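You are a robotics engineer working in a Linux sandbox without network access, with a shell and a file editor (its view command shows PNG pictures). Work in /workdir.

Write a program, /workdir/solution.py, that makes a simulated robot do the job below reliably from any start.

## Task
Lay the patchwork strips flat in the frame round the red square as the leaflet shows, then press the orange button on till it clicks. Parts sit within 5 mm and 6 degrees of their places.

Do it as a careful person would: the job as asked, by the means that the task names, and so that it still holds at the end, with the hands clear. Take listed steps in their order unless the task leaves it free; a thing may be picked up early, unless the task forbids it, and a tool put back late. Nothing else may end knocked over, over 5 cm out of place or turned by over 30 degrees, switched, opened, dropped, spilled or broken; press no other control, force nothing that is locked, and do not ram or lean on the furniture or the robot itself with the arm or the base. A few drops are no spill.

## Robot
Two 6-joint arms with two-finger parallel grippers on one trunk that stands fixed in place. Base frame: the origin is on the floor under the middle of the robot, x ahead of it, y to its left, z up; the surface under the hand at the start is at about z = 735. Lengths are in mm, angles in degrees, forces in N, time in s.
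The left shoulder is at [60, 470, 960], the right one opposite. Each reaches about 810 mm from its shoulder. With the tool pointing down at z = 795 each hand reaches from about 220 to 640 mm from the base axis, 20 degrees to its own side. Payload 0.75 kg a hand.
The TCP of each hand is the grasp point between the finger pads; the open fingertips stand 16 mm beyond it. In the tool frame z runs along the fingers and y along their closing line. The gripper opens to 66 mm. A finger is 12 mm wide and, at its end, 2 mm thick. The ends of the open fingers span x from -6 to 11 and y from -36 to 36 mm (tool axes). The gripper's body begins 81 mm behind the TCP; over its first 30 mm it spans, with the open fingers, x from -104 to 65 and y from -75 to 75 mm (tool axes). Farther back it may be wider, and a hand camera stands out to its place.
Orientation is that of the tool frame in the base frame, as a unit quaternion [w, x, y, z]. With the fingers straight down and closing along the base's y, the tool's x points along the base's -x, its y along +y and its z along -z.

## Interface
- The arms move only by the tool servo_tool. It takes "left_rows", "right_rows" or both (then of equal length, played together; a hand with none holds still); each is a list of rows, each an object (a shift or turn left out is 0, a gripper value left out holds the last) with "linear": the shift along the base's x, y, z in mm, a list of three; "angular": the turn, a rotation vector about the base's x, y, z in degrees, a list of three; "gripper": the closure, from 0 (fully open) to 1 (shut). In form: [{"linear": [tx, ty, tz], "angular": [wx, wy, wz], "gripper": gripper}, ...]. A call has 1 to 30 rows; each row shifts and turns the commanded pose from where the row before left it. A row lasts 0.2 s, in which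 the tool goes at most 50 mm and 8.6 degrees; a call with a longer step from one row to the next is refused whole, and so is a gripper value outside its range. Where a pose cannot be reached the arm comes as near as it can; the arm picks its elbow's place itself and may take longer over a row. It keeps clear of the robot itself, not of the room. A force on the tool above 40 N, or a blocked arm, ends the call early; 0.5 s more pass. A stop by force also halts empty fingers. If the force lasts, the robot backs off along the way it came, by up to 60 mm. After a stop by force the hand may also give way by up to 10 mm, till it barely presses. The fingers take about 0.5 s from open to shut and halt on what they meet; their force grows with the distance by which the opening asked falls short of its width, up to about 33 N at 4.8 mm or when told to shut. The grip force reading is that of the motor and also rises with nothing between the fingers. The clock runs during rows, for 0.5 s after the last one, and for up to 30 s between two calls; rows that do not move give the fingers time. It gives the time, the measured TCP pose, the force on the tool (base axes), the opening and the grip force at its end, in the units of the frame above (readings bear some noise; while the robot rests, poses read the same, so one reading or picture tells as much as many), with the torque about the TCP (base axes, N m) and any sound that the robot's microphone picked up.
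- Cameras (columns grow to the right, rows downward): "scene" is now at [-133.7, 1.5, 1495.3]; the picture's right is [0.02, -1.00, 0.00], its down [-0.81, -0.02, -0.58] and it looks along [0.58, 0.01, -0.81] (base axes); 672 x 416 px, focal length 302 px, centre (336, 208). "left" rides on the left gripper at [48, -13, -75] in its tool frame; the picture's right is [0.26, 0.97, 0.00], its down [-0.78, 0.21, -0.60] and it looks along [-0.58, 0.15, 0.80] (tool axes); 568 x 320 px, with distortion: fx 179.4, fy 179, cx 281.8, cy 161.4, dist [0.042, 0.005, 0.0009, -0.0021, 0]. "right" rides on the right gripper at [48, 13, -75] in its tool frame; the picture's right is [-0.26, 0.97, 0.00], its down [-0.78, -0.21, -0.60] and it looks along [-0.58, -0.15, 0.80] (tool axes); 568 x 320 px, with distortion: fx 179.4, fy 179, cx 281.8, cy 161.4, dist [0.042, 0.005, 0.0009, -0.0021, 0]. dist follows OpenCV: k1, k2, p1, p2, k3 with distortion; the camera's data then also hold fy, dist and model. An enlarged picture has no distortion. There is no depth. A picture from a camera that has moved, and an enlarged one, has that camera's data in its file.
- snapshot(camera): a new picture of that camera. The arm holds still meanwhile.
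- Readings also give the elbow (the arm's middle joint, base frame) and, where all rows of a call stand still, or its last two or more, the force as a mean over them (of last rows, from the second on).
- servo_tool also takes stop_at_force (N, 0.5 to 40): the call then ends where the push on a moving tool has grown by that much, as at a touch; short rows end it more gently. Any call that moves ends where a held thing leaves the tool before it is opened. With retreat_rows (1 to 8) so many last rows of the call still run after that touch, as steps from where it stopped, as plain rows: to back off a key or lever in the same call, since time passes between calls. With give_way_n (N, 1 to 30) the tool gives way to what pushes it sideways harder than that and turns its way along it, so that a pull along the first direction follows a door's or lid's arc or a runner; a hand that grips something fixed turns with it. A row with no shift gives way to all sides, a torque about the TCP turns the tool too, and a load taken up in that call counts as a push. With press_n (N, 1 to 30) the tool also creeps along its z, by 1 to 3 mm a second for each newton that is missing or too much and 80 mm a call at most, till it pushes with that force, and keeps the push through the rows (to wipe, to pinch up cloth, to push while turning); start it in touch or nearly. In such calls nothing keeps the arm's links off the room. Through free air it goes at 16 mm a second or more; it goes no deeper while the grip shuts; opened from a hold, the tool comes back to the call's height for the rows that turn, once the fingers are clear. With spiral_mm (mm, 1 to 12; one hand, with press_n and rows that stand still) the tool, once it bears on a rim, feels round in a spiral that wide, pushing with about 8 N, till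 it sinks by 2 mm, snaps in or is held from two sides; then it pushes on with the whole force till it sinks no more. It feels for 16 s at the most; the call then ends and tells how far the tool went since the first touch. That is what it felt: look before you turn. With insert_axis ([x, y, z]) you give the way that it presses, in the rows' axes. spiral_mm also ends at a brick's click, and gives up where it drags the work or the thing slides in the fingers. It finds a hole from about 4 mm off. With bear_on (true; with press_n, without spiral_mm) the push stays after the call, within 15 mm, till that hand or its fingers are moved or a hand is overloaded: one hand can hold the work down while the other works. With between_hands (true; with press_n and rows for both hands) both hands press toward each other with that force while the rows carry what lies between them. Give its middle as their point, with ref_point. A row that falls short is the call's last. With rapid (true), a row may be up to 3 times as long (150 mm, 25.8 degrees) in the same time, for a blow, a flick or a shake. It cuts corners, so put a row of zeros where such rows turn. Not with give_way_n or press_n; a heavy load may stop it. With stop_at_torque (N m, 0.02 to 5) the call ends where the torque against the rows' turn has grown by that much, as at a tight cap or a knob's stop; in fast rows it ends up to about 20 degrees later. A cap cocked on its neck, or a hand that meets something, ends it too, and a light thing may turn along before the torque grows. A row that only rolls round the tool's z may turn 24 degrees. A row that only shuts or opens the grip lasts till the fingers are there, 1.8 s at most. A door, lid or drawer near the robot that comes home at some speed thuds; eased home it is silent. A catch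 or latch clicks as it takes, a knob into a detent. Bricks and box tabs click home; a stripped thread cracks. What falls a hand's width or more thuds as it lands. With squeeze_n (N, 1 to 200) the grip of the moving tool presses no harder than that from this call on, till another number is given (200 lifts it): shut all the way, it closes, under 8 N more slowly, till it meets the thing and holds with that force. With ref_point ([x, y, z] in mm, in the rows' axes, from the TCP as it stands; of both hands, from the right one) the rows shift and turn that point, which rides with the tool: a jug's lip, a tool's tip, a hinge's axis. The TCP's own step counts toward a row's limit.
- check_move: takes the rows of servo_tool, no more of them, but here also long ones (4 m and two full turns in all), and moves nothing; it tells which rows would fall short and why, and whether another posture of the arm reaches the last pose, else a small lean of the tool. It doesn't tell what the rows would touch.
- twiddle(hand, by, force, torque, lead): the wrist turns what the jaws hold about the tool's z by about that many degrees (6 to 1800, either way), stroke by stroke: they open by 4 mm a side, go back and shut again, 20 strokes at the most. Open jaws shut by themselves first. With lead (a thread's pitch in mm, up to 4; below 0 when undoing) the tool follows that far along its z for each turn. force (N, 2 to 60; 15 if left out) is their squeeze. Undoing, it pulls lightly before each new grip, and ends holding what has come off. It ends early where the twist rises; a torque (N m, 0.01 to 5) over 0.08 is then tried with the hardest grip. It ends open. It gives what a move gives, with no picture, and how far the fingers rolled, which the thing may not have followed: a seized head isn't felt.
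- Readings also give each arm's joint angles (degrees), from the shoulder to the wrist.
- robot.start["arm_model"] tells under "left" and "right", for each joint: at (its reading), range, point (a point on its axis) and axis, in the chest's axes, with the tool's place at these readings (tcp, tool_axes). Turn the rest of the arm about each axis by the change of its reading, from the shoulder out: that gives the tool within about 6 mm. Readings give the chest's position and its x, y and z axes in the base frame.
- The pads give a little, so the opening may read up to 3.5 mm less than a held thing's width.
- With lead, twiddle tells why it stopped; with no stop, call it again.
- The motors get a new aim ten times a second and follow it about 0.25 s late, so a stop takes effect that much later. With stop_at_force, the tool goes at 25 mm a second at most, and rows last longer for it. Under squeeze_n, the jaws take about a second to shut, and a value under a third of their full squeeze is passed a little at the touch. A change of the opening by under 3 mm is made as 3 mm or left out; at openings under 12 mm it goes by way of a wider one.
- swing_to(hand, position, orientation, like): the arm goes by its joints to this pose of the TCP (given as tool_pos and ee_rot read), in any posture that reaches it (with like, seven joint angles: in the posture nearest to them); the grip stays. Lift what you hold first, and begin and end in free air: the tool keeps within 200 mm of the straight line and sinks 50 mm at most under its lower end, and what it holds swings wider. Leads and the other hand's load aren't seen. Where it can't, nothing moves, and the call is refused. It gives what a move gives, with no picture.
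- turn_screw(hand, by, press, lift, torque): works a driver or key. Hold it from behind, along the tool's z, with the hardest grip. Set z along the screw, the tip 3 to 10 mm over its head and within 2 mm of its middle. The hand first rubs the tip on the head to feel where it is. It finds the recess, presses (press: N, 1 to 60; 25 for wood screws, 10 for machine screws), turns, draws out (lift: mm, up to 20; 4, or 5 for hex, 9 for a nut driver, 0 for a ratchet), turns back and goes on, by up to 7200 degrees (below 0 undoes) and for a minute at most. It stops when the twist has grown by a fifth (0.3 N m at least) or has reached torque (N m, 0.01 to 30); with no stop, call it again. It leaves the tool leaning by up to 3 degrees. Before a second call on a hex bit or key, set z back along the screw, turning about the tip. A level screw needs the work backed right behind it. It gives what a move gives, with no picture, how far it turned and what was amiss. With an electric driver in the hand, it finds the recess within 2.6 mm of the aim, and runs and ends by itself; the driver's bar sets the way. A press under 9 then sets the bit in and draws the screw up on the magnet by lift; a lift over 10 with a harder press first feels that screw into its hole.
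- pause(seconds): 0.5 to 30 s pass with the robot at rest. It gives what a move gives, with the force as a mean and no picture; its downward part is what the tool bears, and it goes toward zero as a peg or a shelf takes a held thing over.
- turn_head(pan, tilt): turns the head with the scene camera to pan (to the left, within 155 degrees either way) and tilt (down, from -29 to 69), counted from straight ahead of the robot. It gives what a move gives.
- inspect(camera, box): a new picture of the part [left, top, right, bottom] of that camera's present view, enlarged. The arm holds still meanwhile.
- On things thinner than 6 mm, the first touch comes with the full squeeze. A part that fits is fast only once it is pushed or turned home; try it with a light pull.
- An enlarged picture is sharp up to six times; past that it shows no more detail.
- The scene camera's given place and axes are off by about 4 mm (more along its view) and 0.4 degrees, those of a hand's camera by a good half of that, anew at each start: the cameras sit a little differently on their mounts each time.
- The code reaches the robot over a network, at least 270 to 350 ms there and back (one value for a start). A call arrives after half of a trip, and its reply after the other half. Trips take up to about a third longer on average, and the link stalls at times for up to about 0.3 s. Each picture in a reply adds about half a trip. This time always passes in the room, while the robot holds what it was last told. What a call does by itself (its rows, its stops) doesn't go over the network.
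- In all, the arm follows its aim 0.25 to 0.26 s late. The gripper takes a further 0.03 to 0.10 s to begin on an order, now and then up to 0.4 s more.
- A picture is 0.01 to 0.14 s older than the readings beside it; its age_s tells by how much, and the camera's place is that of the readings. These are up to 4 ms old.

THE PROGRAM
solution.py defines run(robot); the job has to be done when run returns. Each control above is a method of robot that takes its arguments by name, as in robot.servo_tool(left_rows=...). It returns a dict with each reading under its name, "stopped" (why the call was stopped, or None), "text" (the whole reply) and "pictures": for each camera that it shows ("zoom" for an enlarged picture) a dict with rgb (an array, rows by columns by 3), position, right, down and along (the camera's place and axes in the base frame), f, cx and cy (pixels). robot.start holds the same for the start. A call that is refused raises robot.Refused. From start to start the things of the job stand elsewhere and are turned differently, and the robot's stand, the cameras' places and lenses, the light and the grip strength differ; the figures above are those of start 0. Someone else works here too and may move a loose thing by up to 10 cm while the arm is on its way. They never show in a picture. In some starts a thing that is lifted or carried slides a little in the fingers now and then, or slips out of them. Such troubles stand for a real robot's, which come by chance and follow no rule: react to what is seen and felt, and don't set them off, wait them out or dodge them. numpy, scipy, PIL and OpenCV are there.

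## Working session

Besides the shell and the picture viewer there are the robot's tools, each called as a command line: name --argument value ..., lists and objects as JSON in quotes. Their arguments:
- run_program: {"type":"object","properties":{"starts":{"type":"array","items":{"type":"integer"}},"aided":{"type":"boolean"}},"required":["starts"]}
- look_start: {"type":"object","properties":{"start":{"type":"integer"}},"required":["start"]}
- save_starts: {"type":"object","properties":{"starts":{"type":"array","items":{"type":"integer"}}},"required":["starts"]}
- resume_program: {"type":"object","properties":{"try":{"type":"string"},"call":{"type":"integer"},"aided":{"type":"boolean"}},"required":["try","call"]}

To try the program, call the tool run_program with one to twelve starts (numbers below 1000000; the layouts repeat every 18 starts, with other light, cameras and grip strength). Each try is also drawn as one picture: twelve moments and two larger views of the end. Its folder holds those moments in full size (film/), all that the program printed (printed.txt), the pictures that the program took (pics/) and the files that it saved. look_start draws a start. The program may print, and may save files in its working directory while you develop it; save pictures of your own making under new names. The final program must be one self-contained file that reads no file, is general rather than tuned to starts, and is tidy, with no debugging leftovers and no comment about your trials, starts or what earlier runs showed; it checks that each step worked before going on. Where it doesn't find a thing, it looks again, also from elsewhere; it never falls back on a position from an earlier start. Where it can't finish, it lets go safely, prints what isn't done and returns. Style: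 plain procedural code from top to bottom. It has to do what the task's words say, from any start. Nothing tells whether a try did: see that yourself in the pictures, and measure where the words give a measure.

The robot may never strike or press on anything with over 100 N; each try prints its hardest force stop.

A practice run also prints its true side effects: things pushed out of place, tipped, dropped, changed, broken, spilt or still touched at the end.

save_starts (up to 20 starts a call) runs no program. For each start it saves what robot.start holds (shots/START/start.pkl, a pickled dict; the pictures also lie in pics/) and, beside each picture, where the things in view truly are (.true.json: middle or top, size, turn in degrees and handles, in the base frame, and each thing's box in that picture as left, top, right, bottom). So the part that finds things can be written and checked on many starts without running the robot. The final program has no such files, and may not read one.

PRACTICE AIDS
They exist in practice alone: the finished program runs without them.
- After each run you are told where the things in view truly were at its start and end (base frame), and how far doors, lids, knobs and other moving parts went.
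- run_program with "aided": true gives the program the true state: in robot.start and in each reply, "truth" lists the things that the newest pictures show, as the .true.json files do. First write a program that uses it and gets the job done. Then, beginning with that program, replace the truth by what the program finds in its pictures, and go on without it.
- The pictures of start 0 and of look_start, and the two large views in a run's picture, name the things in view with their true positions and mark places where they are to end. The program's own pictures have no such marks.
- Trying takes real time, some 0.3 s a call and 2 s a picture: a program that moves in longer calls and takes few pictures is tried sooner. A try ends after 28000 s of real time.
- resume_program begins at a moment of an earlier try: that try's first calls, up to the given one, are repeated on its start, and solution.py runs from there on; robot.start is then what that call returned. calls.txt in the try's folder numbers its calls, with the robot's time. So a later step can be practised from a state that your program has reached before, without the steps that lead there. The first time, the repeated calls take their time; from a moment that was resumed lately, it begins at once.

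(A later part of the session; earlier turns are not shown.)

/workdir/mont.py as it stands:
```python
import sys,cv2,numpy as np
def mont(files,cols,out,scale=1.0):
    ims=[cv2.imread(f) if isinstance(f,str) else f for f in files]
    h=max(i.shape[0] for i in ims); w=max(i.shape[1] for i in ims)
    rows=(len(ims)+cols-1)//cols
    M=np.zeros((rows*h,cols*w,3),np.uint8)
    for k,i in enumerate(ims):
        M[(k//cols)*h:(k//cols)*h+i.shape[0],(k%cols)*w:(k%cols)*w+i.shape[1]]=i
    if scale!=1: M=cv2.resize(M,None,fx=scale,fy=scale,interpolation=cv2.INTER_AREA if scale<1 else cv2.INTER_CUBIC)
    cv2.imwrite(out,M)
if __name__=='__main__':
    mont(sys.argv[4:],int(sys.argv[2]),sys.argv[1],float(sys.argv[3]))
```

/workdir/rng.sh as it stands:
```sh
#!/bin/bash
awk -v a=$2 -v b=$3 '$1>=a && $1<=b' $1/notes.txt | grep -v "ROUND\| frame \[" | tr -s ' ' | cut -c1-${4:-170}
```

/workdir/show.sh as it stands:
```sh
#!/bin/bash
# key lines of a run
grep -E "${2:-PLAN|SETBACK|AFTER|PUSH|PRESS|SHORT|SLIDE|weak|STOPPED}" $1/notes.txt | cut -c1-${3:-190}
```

View /workdir/pics/m.png

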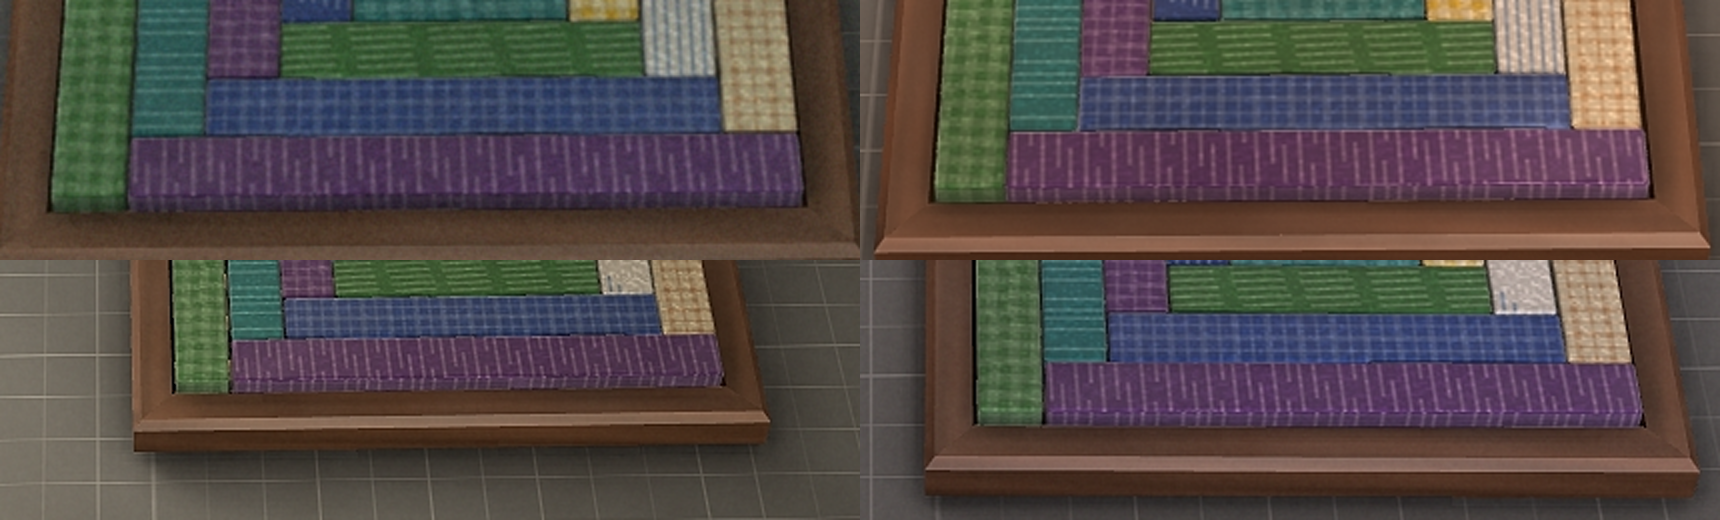

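View /workdir/runs/026_start7/film.png

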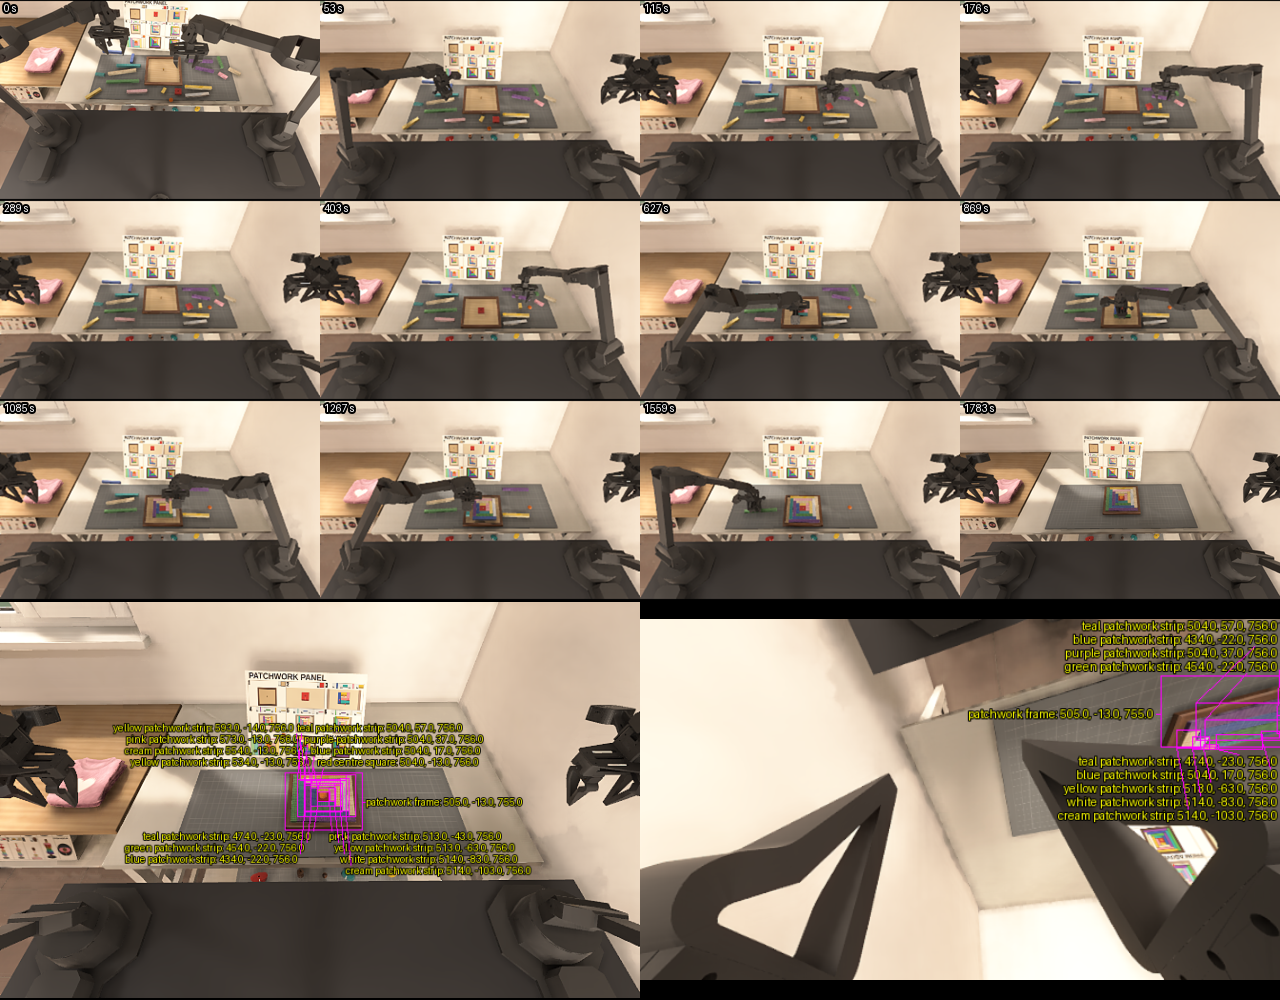

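run_program --starts '[20,26,30,31,34,35,41,112,223,333,460,5072]' --aided true

```text
start 20: the program ran to its end; ended at 2058 s after 1061 calls; force stops 0; side effects: none; picture: runs/027_start20/film.png
truly, at the start (base frame, mm): patchwork frame middle [510.0, -10.0, 755.0], turned -90.0 degrees; red centre square middle [343.0, -70.0, 749.0], turned -78.0 degrees; yellow patchwork strip middle [303.0, -6.0, 749.0], turned -168.0 degrees; pink patchwork strip middle [308.0, -146.0, 749.0], turned -118.0 degrees; teal patchwork strip middle [548.0, 364.0, 749.0], turned -92.0 degrees; blue patchwork strip middle [623.0, 157.0, 749.0], turned 54.0 degrees; cream patchwork strip middle [337.0, -414.0, 749.0], turned -82.0 degrees; yellow patchwork strip middle [377.0, 413.0, 749.0], turned -137.0 degrees; green patchwork strip middle [518.0, -364.0, 749.0], turned -93.0 degrees; purple patchwork strip middle [513.0, -220.0, 749.0], turned -88.0 degrees; pink patchwork strip middle [325.0, 165.0, 749.0], turned -86.0 degrees; white patchwork strip middle [358.0, -275.0, 749.0], turned -74.0 degrees; blue patchwork strip middle [638.0, 341.0, 749.0], turned -113.0 degrees; teal patchwork strip middle [546.0, 220.0, 749.0], turned -90.0 degrees; yellow patchwork strip middle [434.0, -334.0, 749.0], turned -89.0 degrees; cream patchwork strip middle [487.0, 304.0, 749.0], turned -89.0 degrees
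truly, at the end (base frame, mm): patchwork frame middle [497.0, -73.0, 755.0], turned -93.0 degrees; red centre square middle [497.0, -72.0, 756.0], turned 87.0 degrees; yellow patchwork strip middle [527.0, -74.0, 756.0], turned 87.0 degrees; pink patchwork strip middle [504.0, -103.0, 756.0], turned -3.0 degrees; teal patchwork strip middle [465.0, -81.0, 756.0], turned -93.0 degrees; blue patchwork strip middle [497.0, -43.0, 756.0], turned -3.0 degrees; cream patchwork strip middle [546.0, -75.0, 756.0], turned 87.0 degrees; yellow patchwork strip middle [504.0, -123.0, 756.0], turned 177.0 degrees; green patchwork strip middle [446.0, -80.0, 756.0], turned -93.0 degrees; purple patchwork strip middle [498.0, -23.0, 756.0], turned -3.0 degrees; pink patchwork strip middle [566.0, -76.0, 756.0], turned -93.0 degrees; white patchwork strip middle [503.0, -143.0, 756.0], turned -3.0 degrees; blue patchwork strip middle [426.0, -80.0, 756.0], turned 87.0 degrees; teal patchwork strip middle [500.0, -3.0, 756.0], turned -3.0 degrees; yellow patchwork strip middle [586.0, -77.0, 756.0], turned 87.0 degrees; cream patchwork strip middle [503.0, -163.0, 756.0], turned -3.0 degrees
Looking again: the frame is not where it was
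Looking again: the frame is not where it was
Done: the strips lie in the frame and the button has clicked on.
calls 1061 real 2952 cpu 256

start 26: the program ran to its end; ended at 1698 s after 863 calls; force stops 0; side effects: none; picture: runs/027_start26/film.png
truly, at the start (base frame, mm): patchwork frame middle [512.0, -20.0, 755.0], turned -90.0 degrees; red centre square middle [349.0, -39.0, 749.0], turned -84.0 degrees; yellow patchwork strip middle [481.0, 150.0, 749.0], turned -93.0 degrees; pink patchwork strip middle [299.0, -207.0, 749.0], turned 105.0 degrees; teal patchwork strip middle [444.0, 416.0, 749.0], turned -110.0 degrees; blue patchwork strip middle [609.0, 171.0, 749.0], turned -87.0 degrees; cream patchwork strip middle [387.0, -446.0, 749.0], turned -77.0 degrees; yellow patchwork strip middle [350.0, 431.0, 748.0], turned 95.0 degrees; green patchwork strip middle [571.0, -447.0, 749.0], turned -69.0 degrees; purple patchwork strip middle [487.0, -203.0, 749.0], turned 43.0 degrees; pink patchwork strip middle [336.0, 149.0, 749.0], turned -106.0 degrees; white patchwork strip middle [361.0, -241.0, 749.0], turned -89.0 degrees; blue patchwork strip middle [610.0, 345.0, 749.0], turned 67.0 degrees; teal patchwork strip middle [547.0, 210.0, 749.0], turned -90.0 degrees; yellow patchwork strip middle [333.0, -447.0, 749.0], turned -84.0 degrees; cream patchwork strip middle [487.0, 294.0, 749.0], turned -89.0 degrees
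truly, at the end (base frame, mm): patchwork frame middle [506.0, -24.0, 755.0], turned -91.0 degrees; red centre square middle [505.0, -24.0, 756.0], turned -90.0 degrees; yellow patchwork strip middle [535.0, -24.0, 756.0], turned -90.0 degrees; pink patchwork strip middle [513.0, -54.0, 756.0], turned 179.0 degrees; teal patchwork strip middle [474.0, -33.0, 756.0], turned -90.0 degrees; blue patchwork strip middle [504.0, 6.0, 756.0], turned 0.0 degrees; cream patchwork strip middle [555.0, -25.0, 756.0], turned 90.0 degrees; yellow patchwork strip middle [514.0, -74.0, 756.0], turned 179.0 degrees; green patchwork strip middle [454.0, -34.0, 756.0], turned 90.0 degrees; purple patchwork strip middle [505.0, 26.0, 756.0], turned 0.0 degrees; pink patchwork strip middle [574.0, -26.0, 756.0], turned 89.0 degrees; white patchwork strip middle [514.0, -94.0, 756.0], turned -1.0 degrees; blue patchwork strip middle [435.0, -34.0, 756.0], turned -90.0 degrees; teal patchwork strip middle [506.0, 46.0, 756.0], turned 0.0 degrees; yellow patchwork strip middle [594.0, -25.0, 756.0], turned 89.0 degrees; cream patchwork strip middle [514.0, -115.0, 756.0], turned 0.0 degrees
Looking again: the teal 60 mm strip lies otherwise than it seemed
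Done: the strips lie in the frame and the button has clicked on.
calls 863 real 2465 cpu 227

start 30: the program ran to its end; ended at 1728 s after 829 calls; force stops 1, the hardest at 40 N; side effects: none; picture: runs/027_start30/film.png
truly, at the start (base frame, mm): patchwork frame middle [510.0, -10.0, 755.0], turned -90.0 degrees; red centre square middle [343.0, -70.0, 749.0], turned -78.0 degrees; yellow patchwork strip middle [346.0, 118.0, 749.0], turned -1.0 degrees; pink patchwork strip middle [426.0, -160.0, 749.0], turned 4.0 degrees; teal patchwork strip middle [538.0, 435.0, 748.0], turned -159.0 degrees; blue patchwork strip middle [608.0, 180.0, 749.0], turned -88.0 degrees; cream patchwork strip middle [304.0, -346.0, 749.0], turned -116.0 degrees; yellow patchwork strip middle [348.0, 387.0, 749.0], turned -169.0 degrees; green patchwork strip middle [511.0, -410.0, 749.0], turned 179.0 degrees; purple patchwork strip middle [482.0, -200.0, 749.0], turned 3.0 degrees; pink patchwork strip middle [351.0, 238.0, 749.0], turned -95.0 degrees; white patchwork strip middle [358.0, -230.0, 749.0], turned -90.0 degrees; blue patchwork strip middle [633.0, 315.0, 749.0], turned 102.0 degrees; teal patchwork strip middle [546.0, 220.0, 749.0], turned -90.0 degrees; yellow patchwork strip middle [434.0, -334.0, 749.0], turned -89.0 degrees; cream patchwork strip middle [487.0, 304.0, 749.0], turned -89.0 degrees
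truly, at the end (base frame, mm): patchwork frame middle [417.0, -63.0, 755.0], turned -87.0 degrees; red centre square middle [417.0, -63.0, 756.0], turned -177.0 degrees; yellow patchwork strip middle [447.0, -61.0, 756.0], turned 93.0 degrees; pink patchwork strip middle [429.0, -92.0, 756.0], turned 3.0 degrees; teal patchwork strip middle [388.0, -73.0, 756.0], turned -87.0 degrees; blue patchwork strip middle [417.0, -32.0, 756.0], turned 3.0 degrees; cream patchwork strip middle [468.0, -59.0, 756.0], turned -87.0 degrees; yellow patchwork strip middle [431.0, -112.0, 756.0], turned -175.0 degrees; green patchwork strip middle [368.0, -75.0, 756.0], turned -87.0 degrees; purple patchwork strip middle [484.0, -187.0, 749.0], turned 4.0 degrees; pink patchwork strip middle [351.0, 238.0, 749.0], turned -95.0 degrees; white patchwork strip middle [359.0, -257.0, 749.0], turned -90.0 degrees; blue patchwork strip middle [633.0, 315.0, 749.0], turned 102.0 degrees; teal patchwork strip middle [546.0, 220.0, 749.0], turned -90.0 degrees; yellow patchwork strip middle [434.0, -334.0, 749.0], turned -89.0 degrees; cream patchwork strip middle [487.0, 304.0, 749.0], turned -89.0 degrees
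Looking again: the frame is not where it was
Looking again: stopped in row 1 (right hand): the force on the tool passed its limit at 40 N (the readings are from after the stop); the commanded pose is now the measured one
Looking again: the hand has come down on something
Looking again: the hand has come down on something
Looking again: the hand has come down on something
Looking again: the hand has come down on something
Looking again: the hand has come down on something
Looking again: the hand has come down on something
Looking again: the hand has come down on something
Looking again: the hand has come down on something
Looking again: the hand has come down on something
Looking again: the hand has come down on something
Looking again: the hand has come down on something
Looking again: the hand has come down on something
Looking again: the hand has come down on something
Looking again: the hand has come down on something
Not done. Not in place: purple 120 mm strip, pink 120 mm strip, white 140 mm strip, blue 140 mm strip, teal 160 mm strip, yellow 160 mm strip, cream 180 mm strip, purple 180 mm strip, green 200 mm strip, orange button
calls 829 real 2443 cpu 251

start 31: the program ran to its end; ended at 1728 s after 858 calls; force stops 0; side effects: none; picture: runs/027_start31/film.png
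truly, at the start (base frame, mm): patchwork frame middle [515.0, -20.0, 755.0], turned -90.0 degrees; red centre square middle [347.0, -58.0, 749.0], turned 68.0 degrees; yellow patchwork strip middle [555.0, 369.0, 749.0], turned -33.0 degrees; pink patchwork strip middle [459.0, -168.0, 749.0], turned -4.0 degrees; teal patchwork strip middle [415.0, 418.0, 749.0], turned -143.0 degrees; blue patchwork strip middle [616.0, 233.0, 749.0], turned 139.0 degrees; cream patchwork strip middle [424.0, -443.0, 749.0], turned -52.0 degrees; yellow patchwork strip middle [345.0, 319.0, 749.0], turned -144.0 degrees; green patchwork strip middle [315.0, -377.0, 749.0], turned -71.0 degrees; purple patchwork strip middle [519.0, -230.0, 749.0], turned -87.0 degrees; pink patchwork strip middle [364.0, 136.0, 749.0], turned 87.0 degrees; white patchwork strip middle [345.0, -207.0, 749.0], turned 93.0 degrees; blue patchwork strip middle [656.0, 336.0, 749.0], turned 41.0 degrees; teal patchwork strip middle [549.0, 210.0, 749.0], turned -90.0 degrees; yellow patchwork strip middle [448.0, -299.0, 749.0], turned 100.0 degrees; cream patchwork strip middle [490.0, 294.0, 749.0], turned -89.0 degrees
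truly, at the end (base frame, mm): patchwork frame middle [511.0, -13.0, 755.0], turned -89.0 degrees; red centre square middle [511.0, -13.0, 756.0], turned -90.0 degrees; yellow patchwork strip middle [541.0, -13.0, 756.0], turned -90.0 degrees; pink patchwork strip middle [520.0, -43.0, 756.0], turned -179.0 degrees; teal patchwork strip middle [480.0, -23.0, 756.0], turned 91.0 degrees; blue patchwork strip middle [509.0, 17.0, 756.0], turned -179.0 degrees; cream patchwork strip middle [560.0, -13.0, 756.0], turned -90.0 degrees; yellow patchwork strip middle [520.0, -63.0, 756.0], turned 0.0 degrees; green patchwork strip middle [460.0, -23.0, 756.0], turned 91.0 degrees; purple patchwork strip middle [510.0, 38.0, 756.0], turned -179.0 degrees; pink patchwork strip middle [580.0, -13.0, 756.0], turned 90.0 degrees; white patchwork strip middle [521.0, -83.0, 756.0], turned -180.0 degrees; blue patchwork strip middle [441.0, -24.0, 756.0], turned -89.0 degrees; teal patchwork strip middle [510.0, 57.0, 756.0], turned 1.0 degrees; yellow patchwork strip middle [600.0, -13.0, 756.0], turned -90.0 degrees; cream patchwork strip middle [522.0, -103.0, 756.0], turned -179.0 degrees
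Looking again: the blue 140 mm strip lies otherwise than it seemed
Done: the strips lie in the frame and the button has clicked on.
calls 858 real 2331 cpu 211

start 34: the program ran to its end; ended at 1572 s after 776 calls; force stops 0; side effects: none; picture: runs/027_start34/film.png
truly, at the start (base frame, mm): patchwork frame middle [510.0, -10.0, 755.0], turned -90.0 degrees; red centre square middle [305.0, -21.0, 749.0], turned 164.0 degrees; yellow patchwork strip middle [443.0, 171.0, 749.0], turned 82.0 degrees; pink patchwork strip middle [408.0, -192.0, 749.0], turned -78.0 degrees; teal patchwork strip middle [545.0, 384.0, 749.0], turned 44.0 degrees; blue patchwork strip middle [639.0, 167.0, 749.0], turned -53.0 degrees; cream patchwork strip middle [358.0, -416.0, 749.0], turned -92.0 degrees; yellow patchwork strip middle [343.0, 364.0, 749.0], turned 110.0 degrees; green patchwork strip middle [456.0, -464.0, 747.0], turned -34.0 degrees; purple patchwork strip middle [475.0, -301.0, 749.0], turned 93.0 degrees; pink patchwork strip middle [352.0, 200.0, 749.0], turned -90.0 degrees; white patchwork strip middle [340.0, -190.0, 749.0], turned -64.0 degrees; blue patchwork strip middle [624.0, 298.0, 749.0], turned 112.0 degrees; teal patchwork strip middle [546.0, 220.0, 749.0], turned -90.0 degrees; yellow patchwork strip middle [434.0, -334.0, 749.0], turned -89.0 degrees; cream patchwork strip middle [486.0, 304.0, 749.0], turned -89.0 degrees
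truly, at the end (base frame, mm): patchwork frame middle [506.0, -6.0, 755.0], turned -90.0 degrees; red centre square middle [505.0, -5.0, 756.0], turned 0.0 degrees; yellow patchwork strip middle [535.0, -6.0, 756.0], turned 90.0 degrees; pink patchwork strip middle [514.0, -35.0, 756.0], turned 0.0 degrees; teal patchwork strip middle [474.0, -15.0, 756.0], turned -90.0 degrees; blue patchwork strip middle [504.0, 24.0, 756.0], turned 0.0 degrees; cream patchwork strip middle [555.0, -6.0, 756.0], turned 90.0 degrees; yellow patchwork strip middle [515.0, -56.0, 756.0], turned -1.0 degrees; green patchwork strip middle [455.0, -16.0, 756.0], turned 90.0 degrees; purple patchwork strip middle [504.0, 44.0, 756.0], turned -180.0 degrees; pink patchwork strip middle [574.0, -6.0, 756.0], turned 90.0 degrees; white patchwork strip middle [515.0, -76.0, 756.0], turned 0.0 degrees; blue patchwork strip middle [435.0, -16.0, 756.0], turned 90.0 degrees; teal patchwork strip middle [505.0, 64.0, 756.0], turned 0.0 degrees; yellow patchwork strip middle [595.0, -6.0, 756.0], turned 90.0 degrees; cream patchwork strip middle [515.0, -96.0, 756.0], turned -180.0 degrees
Looking again: the white 140 mm strip is not where it should be
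Looking again: the purple 120 mm strip lies otherwise than it seemed
Done: the strips lie in the frame and the button has clicked on.
calls 776 real 2089 cpu 202

start 35: the program ran to its end; ended at 1514 s after 756 calls; force stops 0; side effects: none; picture: runs/027_start35/film.png
truly, at the start (base frame, mm): patchwork frame middle [510.0, -10.0, 755.0], turned -90.0 degrees; red centre square middle [407.0, -189.0, 749.0], turned -91.0 degrees; yellow patchwork strip middle [334.0, 369.0, 749.0], turned 54.0 degrees; pink patchwork strip middle [280.0, -148.0, 745.0], turned -89.0 degrees; teal patchwork strip middle [548.0, 364.0, 749.0], turned -92.0 degrees; blue patchwork strip middle [654.0, 222.0, 749.0], turned -97.0 degrees; cream patchwork strip middle [607.0, -409.0, 749.0], turned 72.0 degrees; yellow patchwork strip middle [441.0, 448.0, 743.0], turned -178.0 degrees; green patchwork strip middle [385.0, -361.0, 749.0], turned -85.0 degrees; purple patchwork strip middle [513.0, -220.0, 749.0], turned -88.0 degrees; pink patchwork strip middle [325.0, 263.0, 749.0], turned -93.0 degrees; white patchwork strip middle [316.0, -293.0, 749.0], turned -88.0 degrees; blue patchwork strip middle [612.0, 324.0, 749.0], turned -90.0 degrees; teal patchwork strip middle [546.0, 220.0, 749.0], turned -90.0 degrees; yellow patchwork strip middle [434.0, -334.0, 749.0], turned -89.0 degrees; cream patchwork strip middle [487.0, 304.0, 749.0], turned -89.0 degrees
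truly, at the end (base frame, mm): patchwork frame middle [505.0, -3.0, 755.0], turned -90.0 degrees; red centre square middle [505.0, -3.0, 756.0], turned 179.0 degrees; yellow patchwork strip middle [534.0, -3.0, 756.0], turned 89.0 degrees; pink patchwork strip middle [513.0, -33.0, 756.0], turned 0.0 degrees; teal patchwork strip middle [473.0, -13.0, 756.0], turned -90.0 degrees; blue patchwork strip middle [503.0, 27.0, 756.0], turned 180.0 degrees; cream patchwork strip middle [554.0, -4.0, 756.0], turned 89.0 degrees; yellow patchwork strip middle [513.0, -53.0, 756.0], turned 0.0 degrees; green patchwork strip middle [454.0, -13.0, 756.0], turned 90.0 degrees; purple patchwork strip middle [504.0, 47.0, 756.0], turned 180.0 degrees; pink patchwork strip middle [573.0, -4.0, 756.0], turned 89.0 degrees; white patchwork strip middle [513.0, -73.0, 756.0], turned 0.0 degrees; blue patchwork strip middle [434.0, -13.0, 756.0], turned -90.0 degrees; teal patchwork strip middle [504.0, 67.0, 756.0], turned 0.0 degrees; yellow patchwork strip middle [594.0, -4.0, 756.0], turned 90.0 degrees; cream patchwork strip middle [514.0, -93.0, 756.0], turned 180.0 degrees
Looking again: the pink 60 mm strip lies otherwise than it seemed
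Looking again: the blue 80 mm strip lies otherwise than it seemed
Done: the strips lie in the frame and the button has clicked on.
calls 756 real 1971 cpu 199

start 41: the program ran to its end; ended at 1769 s after 886 calls; force stops 0; side effects: none; picture: runs/027_start41/film.png
truly, at the start (base frame, mm): patchwork frame middle [461.0, -53.0, 755.0], turned -89.0 degrees; red centre square middle [295.0, -115.0, 749.0], turned -77.0 degrees; yellow patchwork strip middle [286.0, -12.0, 749.0], turned -130.0 degrees; pink patchwork strip middle [358.0, -212.0, 749.0], turned 156.0 degrees; teal patchwork strip middle [506.0, 347.0, 749.0], turned 177.0 degrees; blue patchwork strip middle [557.0, 139.0, 749.0], turned -87.0 degrees; cream patchwork strip middle [327.0, -375.0, 749.0], turned 125.0 degrees; yellow patchwork strip middle [304.0, 355.0, 749.0], turned -155.0 degrees; green patchwork strip middle [351.0, -512.0, 746.0], turned 171.0 degrees; purple patchwork strip middle [466.0, -263.0, 749.0], turned -87.0 degrees; pink patchwork strip middle [300.0, 156.0, 749.0], turned -89.0 degrees; white patchwork strip middle [280.0, -221.0, 749.0], turned -70.0 degrees; blue patchwork strip middle [559.0, 283.0, 749.0], turned -89.0 degrees; teal patchwork strip middle [494.0, 178.0, 749.0], turned -89.0 degrees; yellow patchwork strip middle [420.0, -372.0, 749.0], turned 85.0 degrees; cream patchwork strip middle [417.0, 369.0, 749.0], turned 98.0 degrees
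truly, at the end (base frame, mm): patchwork frame middle [451.0, -49.0, 755.0], turned -91.0 degrees; red centre square middle [451.0, -49.0, 756.0], turned 89.0 degrees; yellow patchwork strip middle [480.0, -49.0, 756.0], turned -91.0 degrees; pink patchwork strip middle [459.0, -79.0, 756.0], turned 179.0 degrees; teal patchwork strip middle [419.0, -58.0, 756.0], turned -91.0 degrees; blue patchwork strip middle [450.0, -19.0, 756.0], turned -1.0 degrees; cream patchwork strip middle [500.0, -50.0, 756.0], turned 89.0 degrees; yellow patchwork strip middle [459.0, -99.0, 756.0], turned -1.0 degrees; green patchwork strip middle [400.0, -58.0, 756.0], turned -91.0 degrees; purple patchwork strip middle [451.0, 1.0, 756.0], turned -1.0 degrees; pink patchwork strip middle [520.0, -51.0, 756.0], turned -91.0 degrees; white patchwork strip middle [459.0, -119.0, 756.0], turned -1.0 degrees; blue patchwork strip middle [380.0, -58.0, 756.0], turned -91.0 degrees; teal patchwork strip middle [451.0, 21.0, 756.0], turned -1.0 degrees; yellow patchwork strip middle [540.0, -50.0, 756.0], turned -91.0 degrees; cream patchwork strip middle [459.0, -139.0, 756.0], turned 179.0 degrees
Looking again: the yellow 40 mm strip is not where it should be
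Looking again: the yellow 160 mm strip lies otherwise than it seemed
Looking again: the orange button lies otherwise than it seemed
Looking again: the orange button lies otherwise than it seemed
Done: the strips lie in the frame and the button has clicked on.
calls 886 real 2440 cpu 244

start 112: the program ran to its end; ended at 1505 s after 774 calls; force stops 0; side effects: none; picture: runs/027_start112/film.png
truly, at the start (base frame, mm): patchwork frame middle [510.0, -10.0, 755.0], turned -90.0 degrees; red centre square middle [309.0, -59.0, 749.0], turned -18.0 degrees; yellow patchwork strip middle [342.0, 115.0, 749.0], turned -7.0 degrees; pink patchwork strip middle [382.0, -196.0, 749.0], turned -67.0 degrees; teal patchwork strip middle [441.0, 434.0, 748.0], turned 102.0 degrees; blue patchwork strip middle [608.0, 180.0, 749.0], turned -88.0 degrees; cream patchwork strip middle [353.0, -431.0, 749.0], turned -115.0 degrees; yellow patchwork strip middle [346.0, 401.0, 749.0], turned -144.0 degrees; green patchwork strip middle [518.0, -364.0, 749.0], turned -93.0 degrees; purple patchwork strip middle [513.0, -220.0, 749.0], turned -88.0 degrees; pink patchwork strip middle [352.0, 200.0, 749.0], turned -90.0 degrees; white patchwork strip middle [311.0, -195.0, 749.0], turned 107.0 degrees; blue patchwork strip middle [612.0, 324.0, 749.0], turned -90.0 degrees; teal patchwork strip middle [550.0, 244.0, 749.0], turned 77.0 degrees; yellow patchwork strip middle [434.0, -334.0, 749.0], turned -89.0 degrees; cream patchwork strip middle [538.0, 446.0, 748.0], turned 86.0 degrees
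truly, at the end (base frame, mm): patchwork frame middle [504.0, 0.0, 755.0], turned -90.0 degrees; red centre square middle [504.0, 0.0, 756.0], turned 180.0 degrees; yellow patchwork strip middle [533.0, 0.0, 756.0], turned -90.0 degrees; pink patchwork strip middle [512.0, -30.0, 756.0], turned 0.0 degrees; teal patchwork strip middle [472.0, -9.0, 756.0], turned 90.0 degrees; blue patchwork strip middle [503.0, 30.0, 756.0], turned 0.0 degrees; cream patchwork strip middle [553.0, 0.0, 756.0], turned 90.0 degrees; yellow patchwork strip middle [513.0, -50.0, 756.0], turned 0.0 degrees; green patchwork strip middle [453.0, -9.0, 756.0], turned -90.0 degrees; purple patchwork strip middle [503.0, 50.0, 756.0], turned 180.0 degrees; pink patchwork strip middle [572.0, 0.0, 756.0], turned 90.0 degrees; white patchwork strip middle [513.0, -70.0, 756.0], turned 180.0 degrees; blue patchwork strip middle [433.0, -10.0, 756.0], turned -90.0 degrees; teal patchwork strip middle [503.0, 70.0, 756.0], turned -180.0 degrees; yellow patchwork strip middle [593.0, 0.0, 756.0], turned 90.0 degrees; cream patchwork strip middle [513.0, -90.0, 756.0], turned 180.0 degrees
Done: the strips lie in the frame and the button has clicked on.
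calls 774 real 2019 cpu 196

start 223: the program ran to its end; ended at 1894 s after 941 calls; force stops 0; side effects: none; picture: runs/027_start223/film.png
truly, at the start (base frame, mm): patchwork frame middle [510.0, -10.0, 755.0], turned -90.0 degrees; red centre square middle [346.0, -97.0, 749.0], turned 176.0 degrees; yellow patchwork strip middle [351.0, -13.0, 749.0], turned -25.0 degrees; pink patchwork strip middle [472.0, -383.0, 749.0], turned 49.0 degrees; teal patchwork strip middle [469.0, 392.0, 749.0], turned 84.0 degrees; blue patchwork strip middle [612.0, 203.0, 749.0], turned -3.0 degrees; cream patchwork strip middle [508.0, -466.0, 747.0], turned 59.0 degrees; yellow patchwork strip middle [326.0, 400.0, 749.0], turned -48.0 degrees; green patchwork strip middle [586.0, -386.0, 749.0], turned -174.0 degrees; purple patchwork strip middle [520.0, -275.0, 749.0], turned 75.0 degrees; pink patchwork strip middle [344.0, 145.0, 749.0], turned 94.0 degrees; white patchwork strip middle [326.0, -206.0, 749.0], turned 96.0 degrees; blue patchwork strip middle [678.0, 353.0, 745.0], turned -95.0 degrees; teal patchwork strip middle [546.0, 220.0, 749.0], turned -90.0 degrees; yellow patchwork strip middle [378.0, -219.0, 749.0], turned -93.0 degrees; cream patchwork strip middle [492.0, 254.0, 749.0], turned 101.0 degrees
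truly, at the end (base frame, mm): patchwork frame middle [508.0, -2.0, 755.0], turned -89.0 degrees; red centre square middle [508.0, -2.0, 756.0], turned 1.0 degrees; yellow patchwork strip middle [537.0, -3.0, 756.0], turned 90.0 degrees; pink patchwork strip middle [516.0, -33.0, 756.0], turned -179.0 degrees; teal patchwork strip middle [476.0, -13.0, 756.0], turned 91.0 degrees; blue patchwork strip middle [506.0, 27.0, 756.0], turned 1.0 degrees; cream patchwork strip middle [557.0, -3.0, 756.0], turned 90.0 degrees; yellow patchwork strip middle [517.0, -53.0, 756.0], turned -180.0 degrees; green patchwork strip middle [457.0, -13.0, 756.0], turned -89.0 degrees; purple patchwork strip middle [506.0, 48.0, 756.0], turned 1.0 degrees; pink patchwork strip middle [576.0, -2.0, 756.0], turned -90.0 degrees; white patchwork strip middle [518.0, -72.0, 756.0], turned -180.0 degrees; blue patchwork strip middle [437.0, -13.0, 756.0], turned -89.0 degrees; teal patchwork strip middle [506.0, 68.0, 756.0], turned 1.0 degrees; yellow patchwork strip middle [597.0, -2.0, 756.0], turned 90.0 degrees; cream patchwork strip middle [518.0, -92.0, 756.0], turned 1.0 degrees
Looking again: the blue 140 mm strip lies otherwise than it seemed
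Looking again: the blue 140 mm strip feels otherwise than it looked
Looking again: the table does not look as it did
Looking again: the table does not look as it did
Done: the strips lie in the frame and the button has clicked on.
calls 941 real 2556 cpu 254

start 333: the program ran to its end; ended at 1840 s after 911 calls; force stops 0; side effects: none; picture: runs/027_start333/film.png
truly, at the start (base frame, mm): patchwork frame middle [560.0, -10.0, 755.0], turned -90.0 degrees; red centre square middle [368.0, -11.0, 749.0], turned 5.0 degrees; yellow patchwork strip middle [353.0, 66.0, 749.0], turned -127.0 degrees; pink patchwork strip middle [527.0, -185.0, 749.0], turned 109.0 degrees; teal patchwork strip middle [655.0, 446.0, 743.0], turned 176.0 degrees; blue patchwork strip middle [658.0, 180.0, 749.0], turned -88.0 degrees; cream patchwork strip middle [423.0, -420.0, 749.0], turned 80.0 degrees; yellow patchwork strip middle [376.0, 337.0, 749.0], turned 91.0 degrees; green patchwork strip middle [592.0, -459.0, 748.0], turned 21.0 degrees; purple patchwork strip middle [624.0, -388.0, 749.0], turned -166.0 degrees; pink patchwork strip middle [353.0, 164.0, 749.0], turned 87.0 degrees; white patchwork strip middle [397.0, -278.0, 749.0], turned -60.0 degrees; blue patchwork strip middle [712.0, 349.0, 748.0], turned -179.0 degrees; teal patchwork strip middle [687.0, 263.0, 749.0], turned -170.0 degrees; yellow patchwork strip middle [484.0, -334.0, 749.0], turned -89.0 degrees; cream patchwork strip middle [537.0, 304.0, 749.0], turned -89.0 degrees
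truly, at the end (base frame, mm): patchwork frame middle [432.0, -42.0, 755.0], turned -91.0 degrees; red centre square middle [432.0, -42.0, 755.0], turned -91.0 degrees; yellow patchwork strip middle [462.0, -43.0, 755.0], turned -91.0 degrees; pink patchwork strip middle [441.0, -72.0, 755.0], turned -1.0 degrees; teal patchwork strip middle [402.0, -51.0, 755.0], turned 89.0 degrees; blue patchwork strip middle [433.0, -12.0, 755.0], turned -1.0 degrees; cream patchwork strip middle [482.0, -43.0, 756.0], turned -91.0 degrees; yellow patchwork strip middle [441.0, -92.0, 755.0], turned -1.0 degrees; green patchwork strip middle [382.0, -51.0, 755.0], turned -91.0 degrees; purple patchwork strip middle [433.0, 7.0, 755.0], turned 179.0 degrees; pink patchwork strip middle [502.0, -44.0, 756.0], turned 89.0 degrees; white patchwork strip middle [441.0, -112.0, 755.0], turned -1.0 degrees; blue patchwork strip middle [363.0, -51.0, 755.0], turned 89.0 degrees; teal patchwork strip middle [434.0, 27.0, 755.0], turned 179.0 degrees; yellow patchwork strip middle [522.0, -45.0, 756.0], turned 89.0 degrees; cream patchwork strip middle [441.0, -133.0, 755.0], turned -1.0 degrees
Looking again: the frame is not where it was
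Looking again: the white 140 mm strip lies otherwise than it seemed
Done: the strips lie in the frame and the button has clicked on.
calls 911 real 2513 cpu 232

start 460: the program ran to its end; ended at 2701 s after 1359 calls; force stops 0; side effects: none; picture: runs/027_start460/film.png
truly, at the start (base frame, mm): patchwork frame middle [507.0, -49.0, 755.0], turned -90.0 degrees; red centre square middle [318.0, -136.0, 749.0], turned 17.0 degrees; yellow patchwork strip middle [393.0, 199.0, 749.0], turned 59.0 degrees; pink patchwork strip middle [575.0, -430.0, 749.0], turned -149.0 degrees; teal patchwork strip middle [431.0, 376.0, 749.0], turned 78.0 degrees; blue patchwork strip middle [660.0, 206.0, 748.0], turned -171.0 degrees; cream patchwork strip middle [324.0, -386.0, 749.0], turned -155.0 degrees; yellow patchwork strip middle [330.0, 331.0, 749.0], turned 141.0 degrees; green patchwork strip middle [467.0, -507.0, 745.0], turned 175.0 degrees; purple patchwork strip middle [510.0, -259.0, 749.0], turned -88.0 degrees; pink patchwork strip middle [329.0, 181.0, 749.0], turned -67.0 degrees; white patchwork strip middle [351.0, -228.0, 749.0], turned 32.0 degrees; blue patchwork strip middle [661.0, 272.0, 748.0], turned -9.0 degrees; teal patchwork strip middle [543.0, 181.0, 749.0], turned -90.0 degrees; yellow patchwork strip middle [430.0, -373.0, 749.0], turned -89.0 degrees; cream patchwork strip middle [484.0, 265.0, 749.0], turned -89.0 degrees
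truly, at the end (base frame, mm): patchwork frame middle [502.0, -43.0, 755.0], turned -91.0 degrees; red centre square middle [502.0, -43.0, 756.0], turned 179.0 degrees; yellow patchwork strip middle [531.0, -43.0, 756.0], turned 89.0 degrees; pink patchwork strip middle [510.0, -73.0, 756.0], turned -1.0 degrees; teal patchwork strip middle [470.0, -52.0, 756.0], turned -91.0 degrees; blue patchwork strip middle [501.0, -13.0, 756.0], turned 179.0 degrees; cream patchwork strip middle [551.0, -44.0, 756.0], turned 89.0 degrees; yellow patchwork strip middle [510.0, -93.0, 756.0], turned 179.0 degrees; green patchwork strip middle [451.0, -52.0, 756.0], turned 89.0 degrees; purple patchwork strip middle [502.0, 7.0, 756.0], turned -1.0 degrees; pink patchwork strip middle [570.0, -45.0, 756.0], turned -91.0 degrees; white patchwork strip middle [510.0, -113.0, 756.0], turned 179.0 degrees; blue patchwork strip middle [431.0, -52.0, 756.0], turned 89.0 degrees; teal patchwork strip middle [502.0, 27.0, 756.0], turned -1.0 degrees; yellow patchwork strip middle [591.0, -44.0, 756.0], turned 89.0 degrees; cream patchwork strip middle [510.0, -133.0, 756.0], turned -1.0 degrees
Looking again: the orange button lies otherwise than it seemed
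Looking again: the green 100 mm strip lies otherwise than it seemed
Looking again: the table does not look as it did
Looking again: the green 100 mm strip lies otherwise than it seemed
Looking again: the hand has come down on something
Looking again: the hand has come down on something
Looking again: the hand has come down on something
Looking again: the hand has come down on something
Looking again: the hand has come down on something
Looking again: the hand has come down on something
Looking again: the yellow 100 mm strip lies otherwise than it seemed
Looking again: the hand has come down on something
Looking again: the green 100 mm strip lies otherwise than it seemed
Looking again: the hand has come down on something
Looking again: the yellow 100 mm strip lies otherwise than it seemed
Looking again: the hand has come down on something
Looking again: the hand has come down on something
Done: the strips lie in the frame and the button has clicked on.
calls 1359 real 3956 cpu 388

start 5072: the program ran to its end; ended at 1592 s after 817 calls; force stops 0; side effects: none; picture: runs/027_start5072/film.png
truly, at the start (base frame, mm): patchwork frame middle [510.0, -10.0, 755.0], turned -90.0 degrees; red centre square middle [333.0, -24.0, 749.0], turned -175.0 degrees; yellow patchwork strip middle [473.0, 176.0, 749.0], turned -48.0 degrees; pink patchwork strip middle [558.0, -425.0, 749.0], turned 79.0 degrees; teal patchwork strip middle [563.0, 424.0, 749.0], turned -101.0 degrees; blue patchwork strip middle [611.0, 165.0, 749.0], turned -59.0 degrees; cream patchwork strip middle [304.0, -214.0, 749.0], turned -80.0 degrees; yellow patchwork strip middle [445.0, 438.0, 748.0], turned -81.0 degrees; green patchwork strip middle [353.0, -461.0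, 747.0], turned 28.0 degrees; purple patchwork strip middle [499.0, -197.0, 749.0], turned -63.0 degrees; pink patchwork strip middle [329.0, 220.0, 749.0], turned 85.0 degrees; white patchwork strip middle [358.0, -230.0, 749.0], turned -90.0 degrees; blue patchwork strip middle [612.0, 324.0, 749.0], turned -90.0 degrees; teal patchwork strip middle [546.0, 220.0, 749.0], turned -90.0 degrees; yellow patchwork strip middle [432.0, -372.0, 749.0], turned -176.0 degrees; cream patchwork strip middle [486.0, 304.0, 749.0], turned -89.0 degrees
truly, at the end (base frame, mm): patchwork frame middle [511.0, -4.0, 755.0], turned -90.0 degrees; red centre square middle [510.0, -4.0, 756.0], turned 90.0 degrees; yellow patchwork strip middle [540.0, -6.0, 756.0], turned -90.0 degrees; pink patchwork strip middle [519.0, -36.0, 756.0], turned -180.0 degrees; teal patchwork strip middle [479.0, -16.0, 756.0], turned -90.0 degrees; blue patchwork strip middle [509.0, 25.0, 756.0], turned 0.0 degrees; cream patchwork strip middle [560.0, -5.0, 756.0], turned 90.0 degrees; yellow patchwork strip middle [519.0, -55.0, 756.0], turned 0.0 degrees; green patchwork strip middle [460.0, -15.0, 756.0], turned -90.0 degrees; purple patchwork strip middle [510.0, 45.0, 756.0], turned -180.0 degrees; pink patchwork strip middle [579.0, -5.0, 756.0], turned 90.0 degrees; white patchwork strip middle [520.0, -75.0, 756.0], turned 0.0 degrees; blue patchwork strip middle [440.0, -15.0, 756.0], turned -90.0 degrees; teal patchwork strip middle [510.0, 65.0, 756.0], turned 0.0 degrees; yellow patchwork strip middle [600.0, -5.0, 756.0], turned 90.0 degrees; cream patchwork strip middle [520.0, -94.0, 756.0], turned -180.0 degrees
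Done: the strips lie in the frame and the button has clicked on.
calls 817 real 2143 cpu 196
```

```bash
cd /workdir && ./show.sh runs/027_start30 "PLAN|SETBACK|AFTER|PUSH|SHORT|STAND|found" 150 | awk '$1>380' | head -44
```

```text
383 SETBACK the frame is not where it was
392   found purple 120 mm strip [ 483.2 -199.8  749. ] True 0.72 [1.2] ERR [-0.2 -1.1  0. ] yaw -0.4 tilt 0/0
392   found yellow 100 mm strip [345.  386.5 749. ] True 0.89 [1.2] ERR [-2.4  0.2  0. ] yaw 0.4 tilt 0/0
392   found white 140 mm strip [ 359.9 -257.5  749. ] True 0.88 [1.3] ERR [ 0.5 -1.9  0. ] yaw 0.2 tilt 0/0
392 PLAN yellow 100 mm strip left mat cost 5.15 direct inf grip [19.5  0.  21. ] slant 0 roll 0 [391.5 -50.3]
413 AFTER yellow 100 mm strip False True 0.76
418 PLAN yellow 100 mm strip right frame cost 0.04 direct 0.04 grip [ -3. 180.   0.] slant 0 roll 0 [ 426.8 -120.1]
454 AFTER yellow 100 mm strip False [ 4.7 -1.7  2.8 15.8] 0.77
457 PLAN yellow 100 mm strip right mat cost 5.32 direct inf grip [-28.6 180.    7. ] slant -8 roll 0 [ 515.8 -305.5]
478 AFTER yellow 100 mm strip False True 0.82
483 PUSH cream 80 mm strip 1 [  9.8  23.5 -21.8   0. ]
483 STAND right [ 466.9 -119.6  771.   -44.7    0.     0. ] 0.03
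499 AFTER cream 80 mm strip False [-1.3  0.7  0.5 15.4] 0.74
502 PLAN cream 80 mm strip right mat cost 6.53 direct inf grip [-21.9   0.   14. ] slant 0 roll 0 [ 347.  -384.6]
524 AFTER cream 80 mm strip False True 0.77
529 PLAN cream 80 mm strip right frame cost 1.94 direct 1.94 grip [-10.6   0.   -7. ] slant 0 roll 0 [466.6 -69.8]
559 AFTER cream 80 mm strip True [-0.4  0.6 -0.6  0. ] 0.89
562 PLAN yellow 100 mm strip right frame cost 1.69 direct 1.69 grip [-16.6 180.    7. ] slant 0 roll 0 [ 426.9 -120. ]
590 AFTER yellow 100 mm strip True [ 1.8 -0.9  1.1 -0. ] 0.86
593 PLAN green 100 mm strip right frame cost -0.03 direct -0.03 grip [4.6 0.  7. ] slant 0 roll 0 [366.7 -80.2]
619 AFTER green 100 mm strip True [ 0.8  1.1 -1.   0. ] 0.87
622 PLAN purple 120 mm strip right mat cost 9.67 direct 26.6 grip [ 47.8   0.  -14. ] slant 16 roll 0 [ 504.2 -304.8]
631 SHORT []
631 SETBACK stopped in row 1 (right hand): the force on the tool passed its limit at 40 N (the readings are from after the stop); the commanded pose i
636   found purple 120 mm strip [ 484.9 -186.4  749. ] True 0.79 [1.2] ERR [-0.8 -0.6  0. ] yaw 0.0 tilt 0/0
636 PLAN purple 120 mm strip right mat cost 11.62 direct 30.92 grip [3. 0. 0.] slant 8 roll 0 [ 522.7 -307.8]
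645 SETBACK the hand has come down on something
650   found purple 120 mm strip [ 485.  -186.4  749. ] True 0.83 [1.3] ERR [-0.  -0.3  0. ] yaw -0.0 tilt 0/0
650 PLAN purple 120 mm strip right mat cost 11.62 direct 31.01 grip [15.  0.  0.] slant 8 roll 0 [ 526.2 -273.6]
659 SETBACK the hand has come down on something
664   found purple 120 mm strip [ 485.  -186.3  749. ] True 0.75 [1.2] ERR [-0.1 -0.3  0. ] yaw 0.1 tilt 0/0
664 PLAN purple 120 mm strip right mat cost 11.62 direct 31.43 grip [3. 0. 0.] slant -8 roll 0 [ 518.3 -271.1]
673 SETBACK the hand has come down on something
678   found purple 120 mm strip [ 485.  -186.4  749. ] True 0.8 [1.2] ERR [ 0.  -0.4  0. ] yaw -0.0 tilt 0/0
678 PLAN purple 120 mm strip right mat cost 11.92 direct 31.3 grip [3. 0. 0.] slant -8 roll 0 [ 523.8 -271.3]
687 SETBACK the hand has come down on something
692   found purple 120 mm strip [ 484.9 -186.4  749. ] True 0.77 [1.2] ERR [-0.2 -0.5  0. ] yaw -0.1 tilt 0/0
692 PLAN purple 120 mm strip right mat cost 11.92 direct 31.54 grip [3. 0. 0.] slant -8 roll 0 [ 500.1 -277.6]
701 SETBACK the hand has come down on something
706   found purple 120 mm strip [ 485.1 -186.4  749. ] True 0.76 [1.2] ERR [-0.2 -0.6  0. ] yaw 0.1 tilt 0/0
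706 PLAN purple 120 mm strip right mat cost 12.28 direct 31.45 grip [-21.   0.   0.] slant 8 roll 0 [ 506.5 -278. ]
715 SETBACK the hand has come down on something
720   found purple 120 mm strip [ 485.  -186.3  749. ] True 0.78 [1.2] ERR [-0.4 -0.7  0. ] yaw 0.1 tilt 0/0
720 PLAN purple 120 mm strip right mat cost 12.05 direct 31.32 grip [3. 0. 0.] slant 8 roll 0 [ 519.7 -319.4]
```

```bash
cd /workdir; ./rng.sh runs/027_start30 622 645 170; ls runs/027_start30 | grep -E "look06[2-4]"; python3 mont.py pics/m.png 1 1 runs/027_start30/look0628.jpg runs/027_start30/look0642.jpg
```

```text
622 PLAN purple 120 mm strip right mat cost 9.67 direct 26.6 grip [ 47.8 0. -14. ] slant 16 roll 0 [ 504.2 -304.8]
622 travel 16 0.0
625 look [ 2.9 -5.5 4.4 -0.2 -0.4 -0.3] marks 0.78/28 fing 0.83/12 piece 0.72/15 0.81/32 g 1 [0.79, 0.78, 0.47] [ 0.1 0.5 -0. 0.3 0. 0.5] ERR [-0.4 -0.4 -0. ] yaw 0.1 til
626 miss [-3. 0.3 -1.2 -0.2 0.3 0.1] -0.2
627 miss [-1. -0. -0.3 0. 0.2 0. ] -1.8
629 look [ 0.2 -0.7 0.1 -0.2 0.1 -0.2] marks 0.80/30 fing 0.65/15 piece 0.85/16 0.86/28 g 1 [0.86, 0.86, 0.49] [ 0.2 0.1 -0.1 0.7 0. 0.1] ERR [-0.3 -0.3 -0.1] yaw 0.2 til
630 miss [ 0.2 0. 1.5 -0. -0. -0.4] -0.3
631 STOPPED stopped in row 1 (right hand): the force on the tool passed its limit at 40 N (the readings are from after the stop); the commanded pose is now the measured o
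631 SHORT []
631 SETBACK stopped in row 1 (right hand): the force on the tool passed its limit at 40 N (the readings are from after the stop); the commanded pose is now the measured o
632 travel 16 0.0
636 found purple 120 mm strip [ 484.9 -186.4 749. ] True 0.79 [1.2] ERR [-0.8 -0.6 0. ] yaw 0.0 tilt 0/0
636 PLAN purple 120 mm strip right mat cost 11.62 direct 30.92 grip [3. 0. 0.] slant 8 roll 0 [ 522.7 -307.8]
636 travel 16 0.0
639 look [ 1.6 -1.7 0.2 -0.5 -0.4 -0.3] marks 0.84/76 fing 0.68/19 piece 0.96/30 0.97/17 g 1 [0.97, 0.96, 0.55] [-0. 0.3 0. 0.1 0. -0.2] ERR [-0.1 -0. 0. ] yaw -0.2 tilt 
640 miss [ 0.1 0.6 -0.3 0.2 -0.1 0.1] -0.9
642 look [-0.1 -0.4 0.4 0. 0. -0.1] marks 0.76/66 fing 0.65/18 piece 0.93/27 0.95/13 g 1 [0.93, 0.93, 0.36] [-0. -0. 0. 0.2 0. 0. ] ERR [-0.1 -0.1 0. ] yaw -0.1 tilt 0/0
643 miss [ 3. 2.1 11.2 0.7 -0.8 0.3] 3.7
644 miss [ 5.2 3.1 11.2 0.7 -1.1 -0. ] 7.3
645 SETBACK the hand has come down on something
look0625.jpg
look0629.jpg
look0639.jpg
look0642.jpg[ WARN:0@0.010] global loadsave.cpp:275 findDecoder imread_('runs/027_start30/look0628.jpg'): can't open/read file: check file path/integrity
Traceback (most recent call last):
  File "/workdir/mont.py", line 12, in <module>
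    mont(sys.argv[4:],int(sys.argv[2]),sys.argv[1],float(sys.argv[3]))
    ~~~~^^^^^^^^^^^^^^^^^^^^^^^^^^^^^^^^^^^^^^^^^^^^^^^^^^^^^^^^^^^^^^
  File "/workdir/mont.py", line 4, in mont
    h=max(i.shape[0] for i in ims); w=max(i.shape[1] for i in ims)
  File "/workdir/mont.py", line 4, in <genexpr>
    h=max(i.shape[0] for i in ims); w=max(i.shape[1] for i in ims)
          ^^^^^^^
AttributeError: 'NoneType' object has no attribute 'shape'
```

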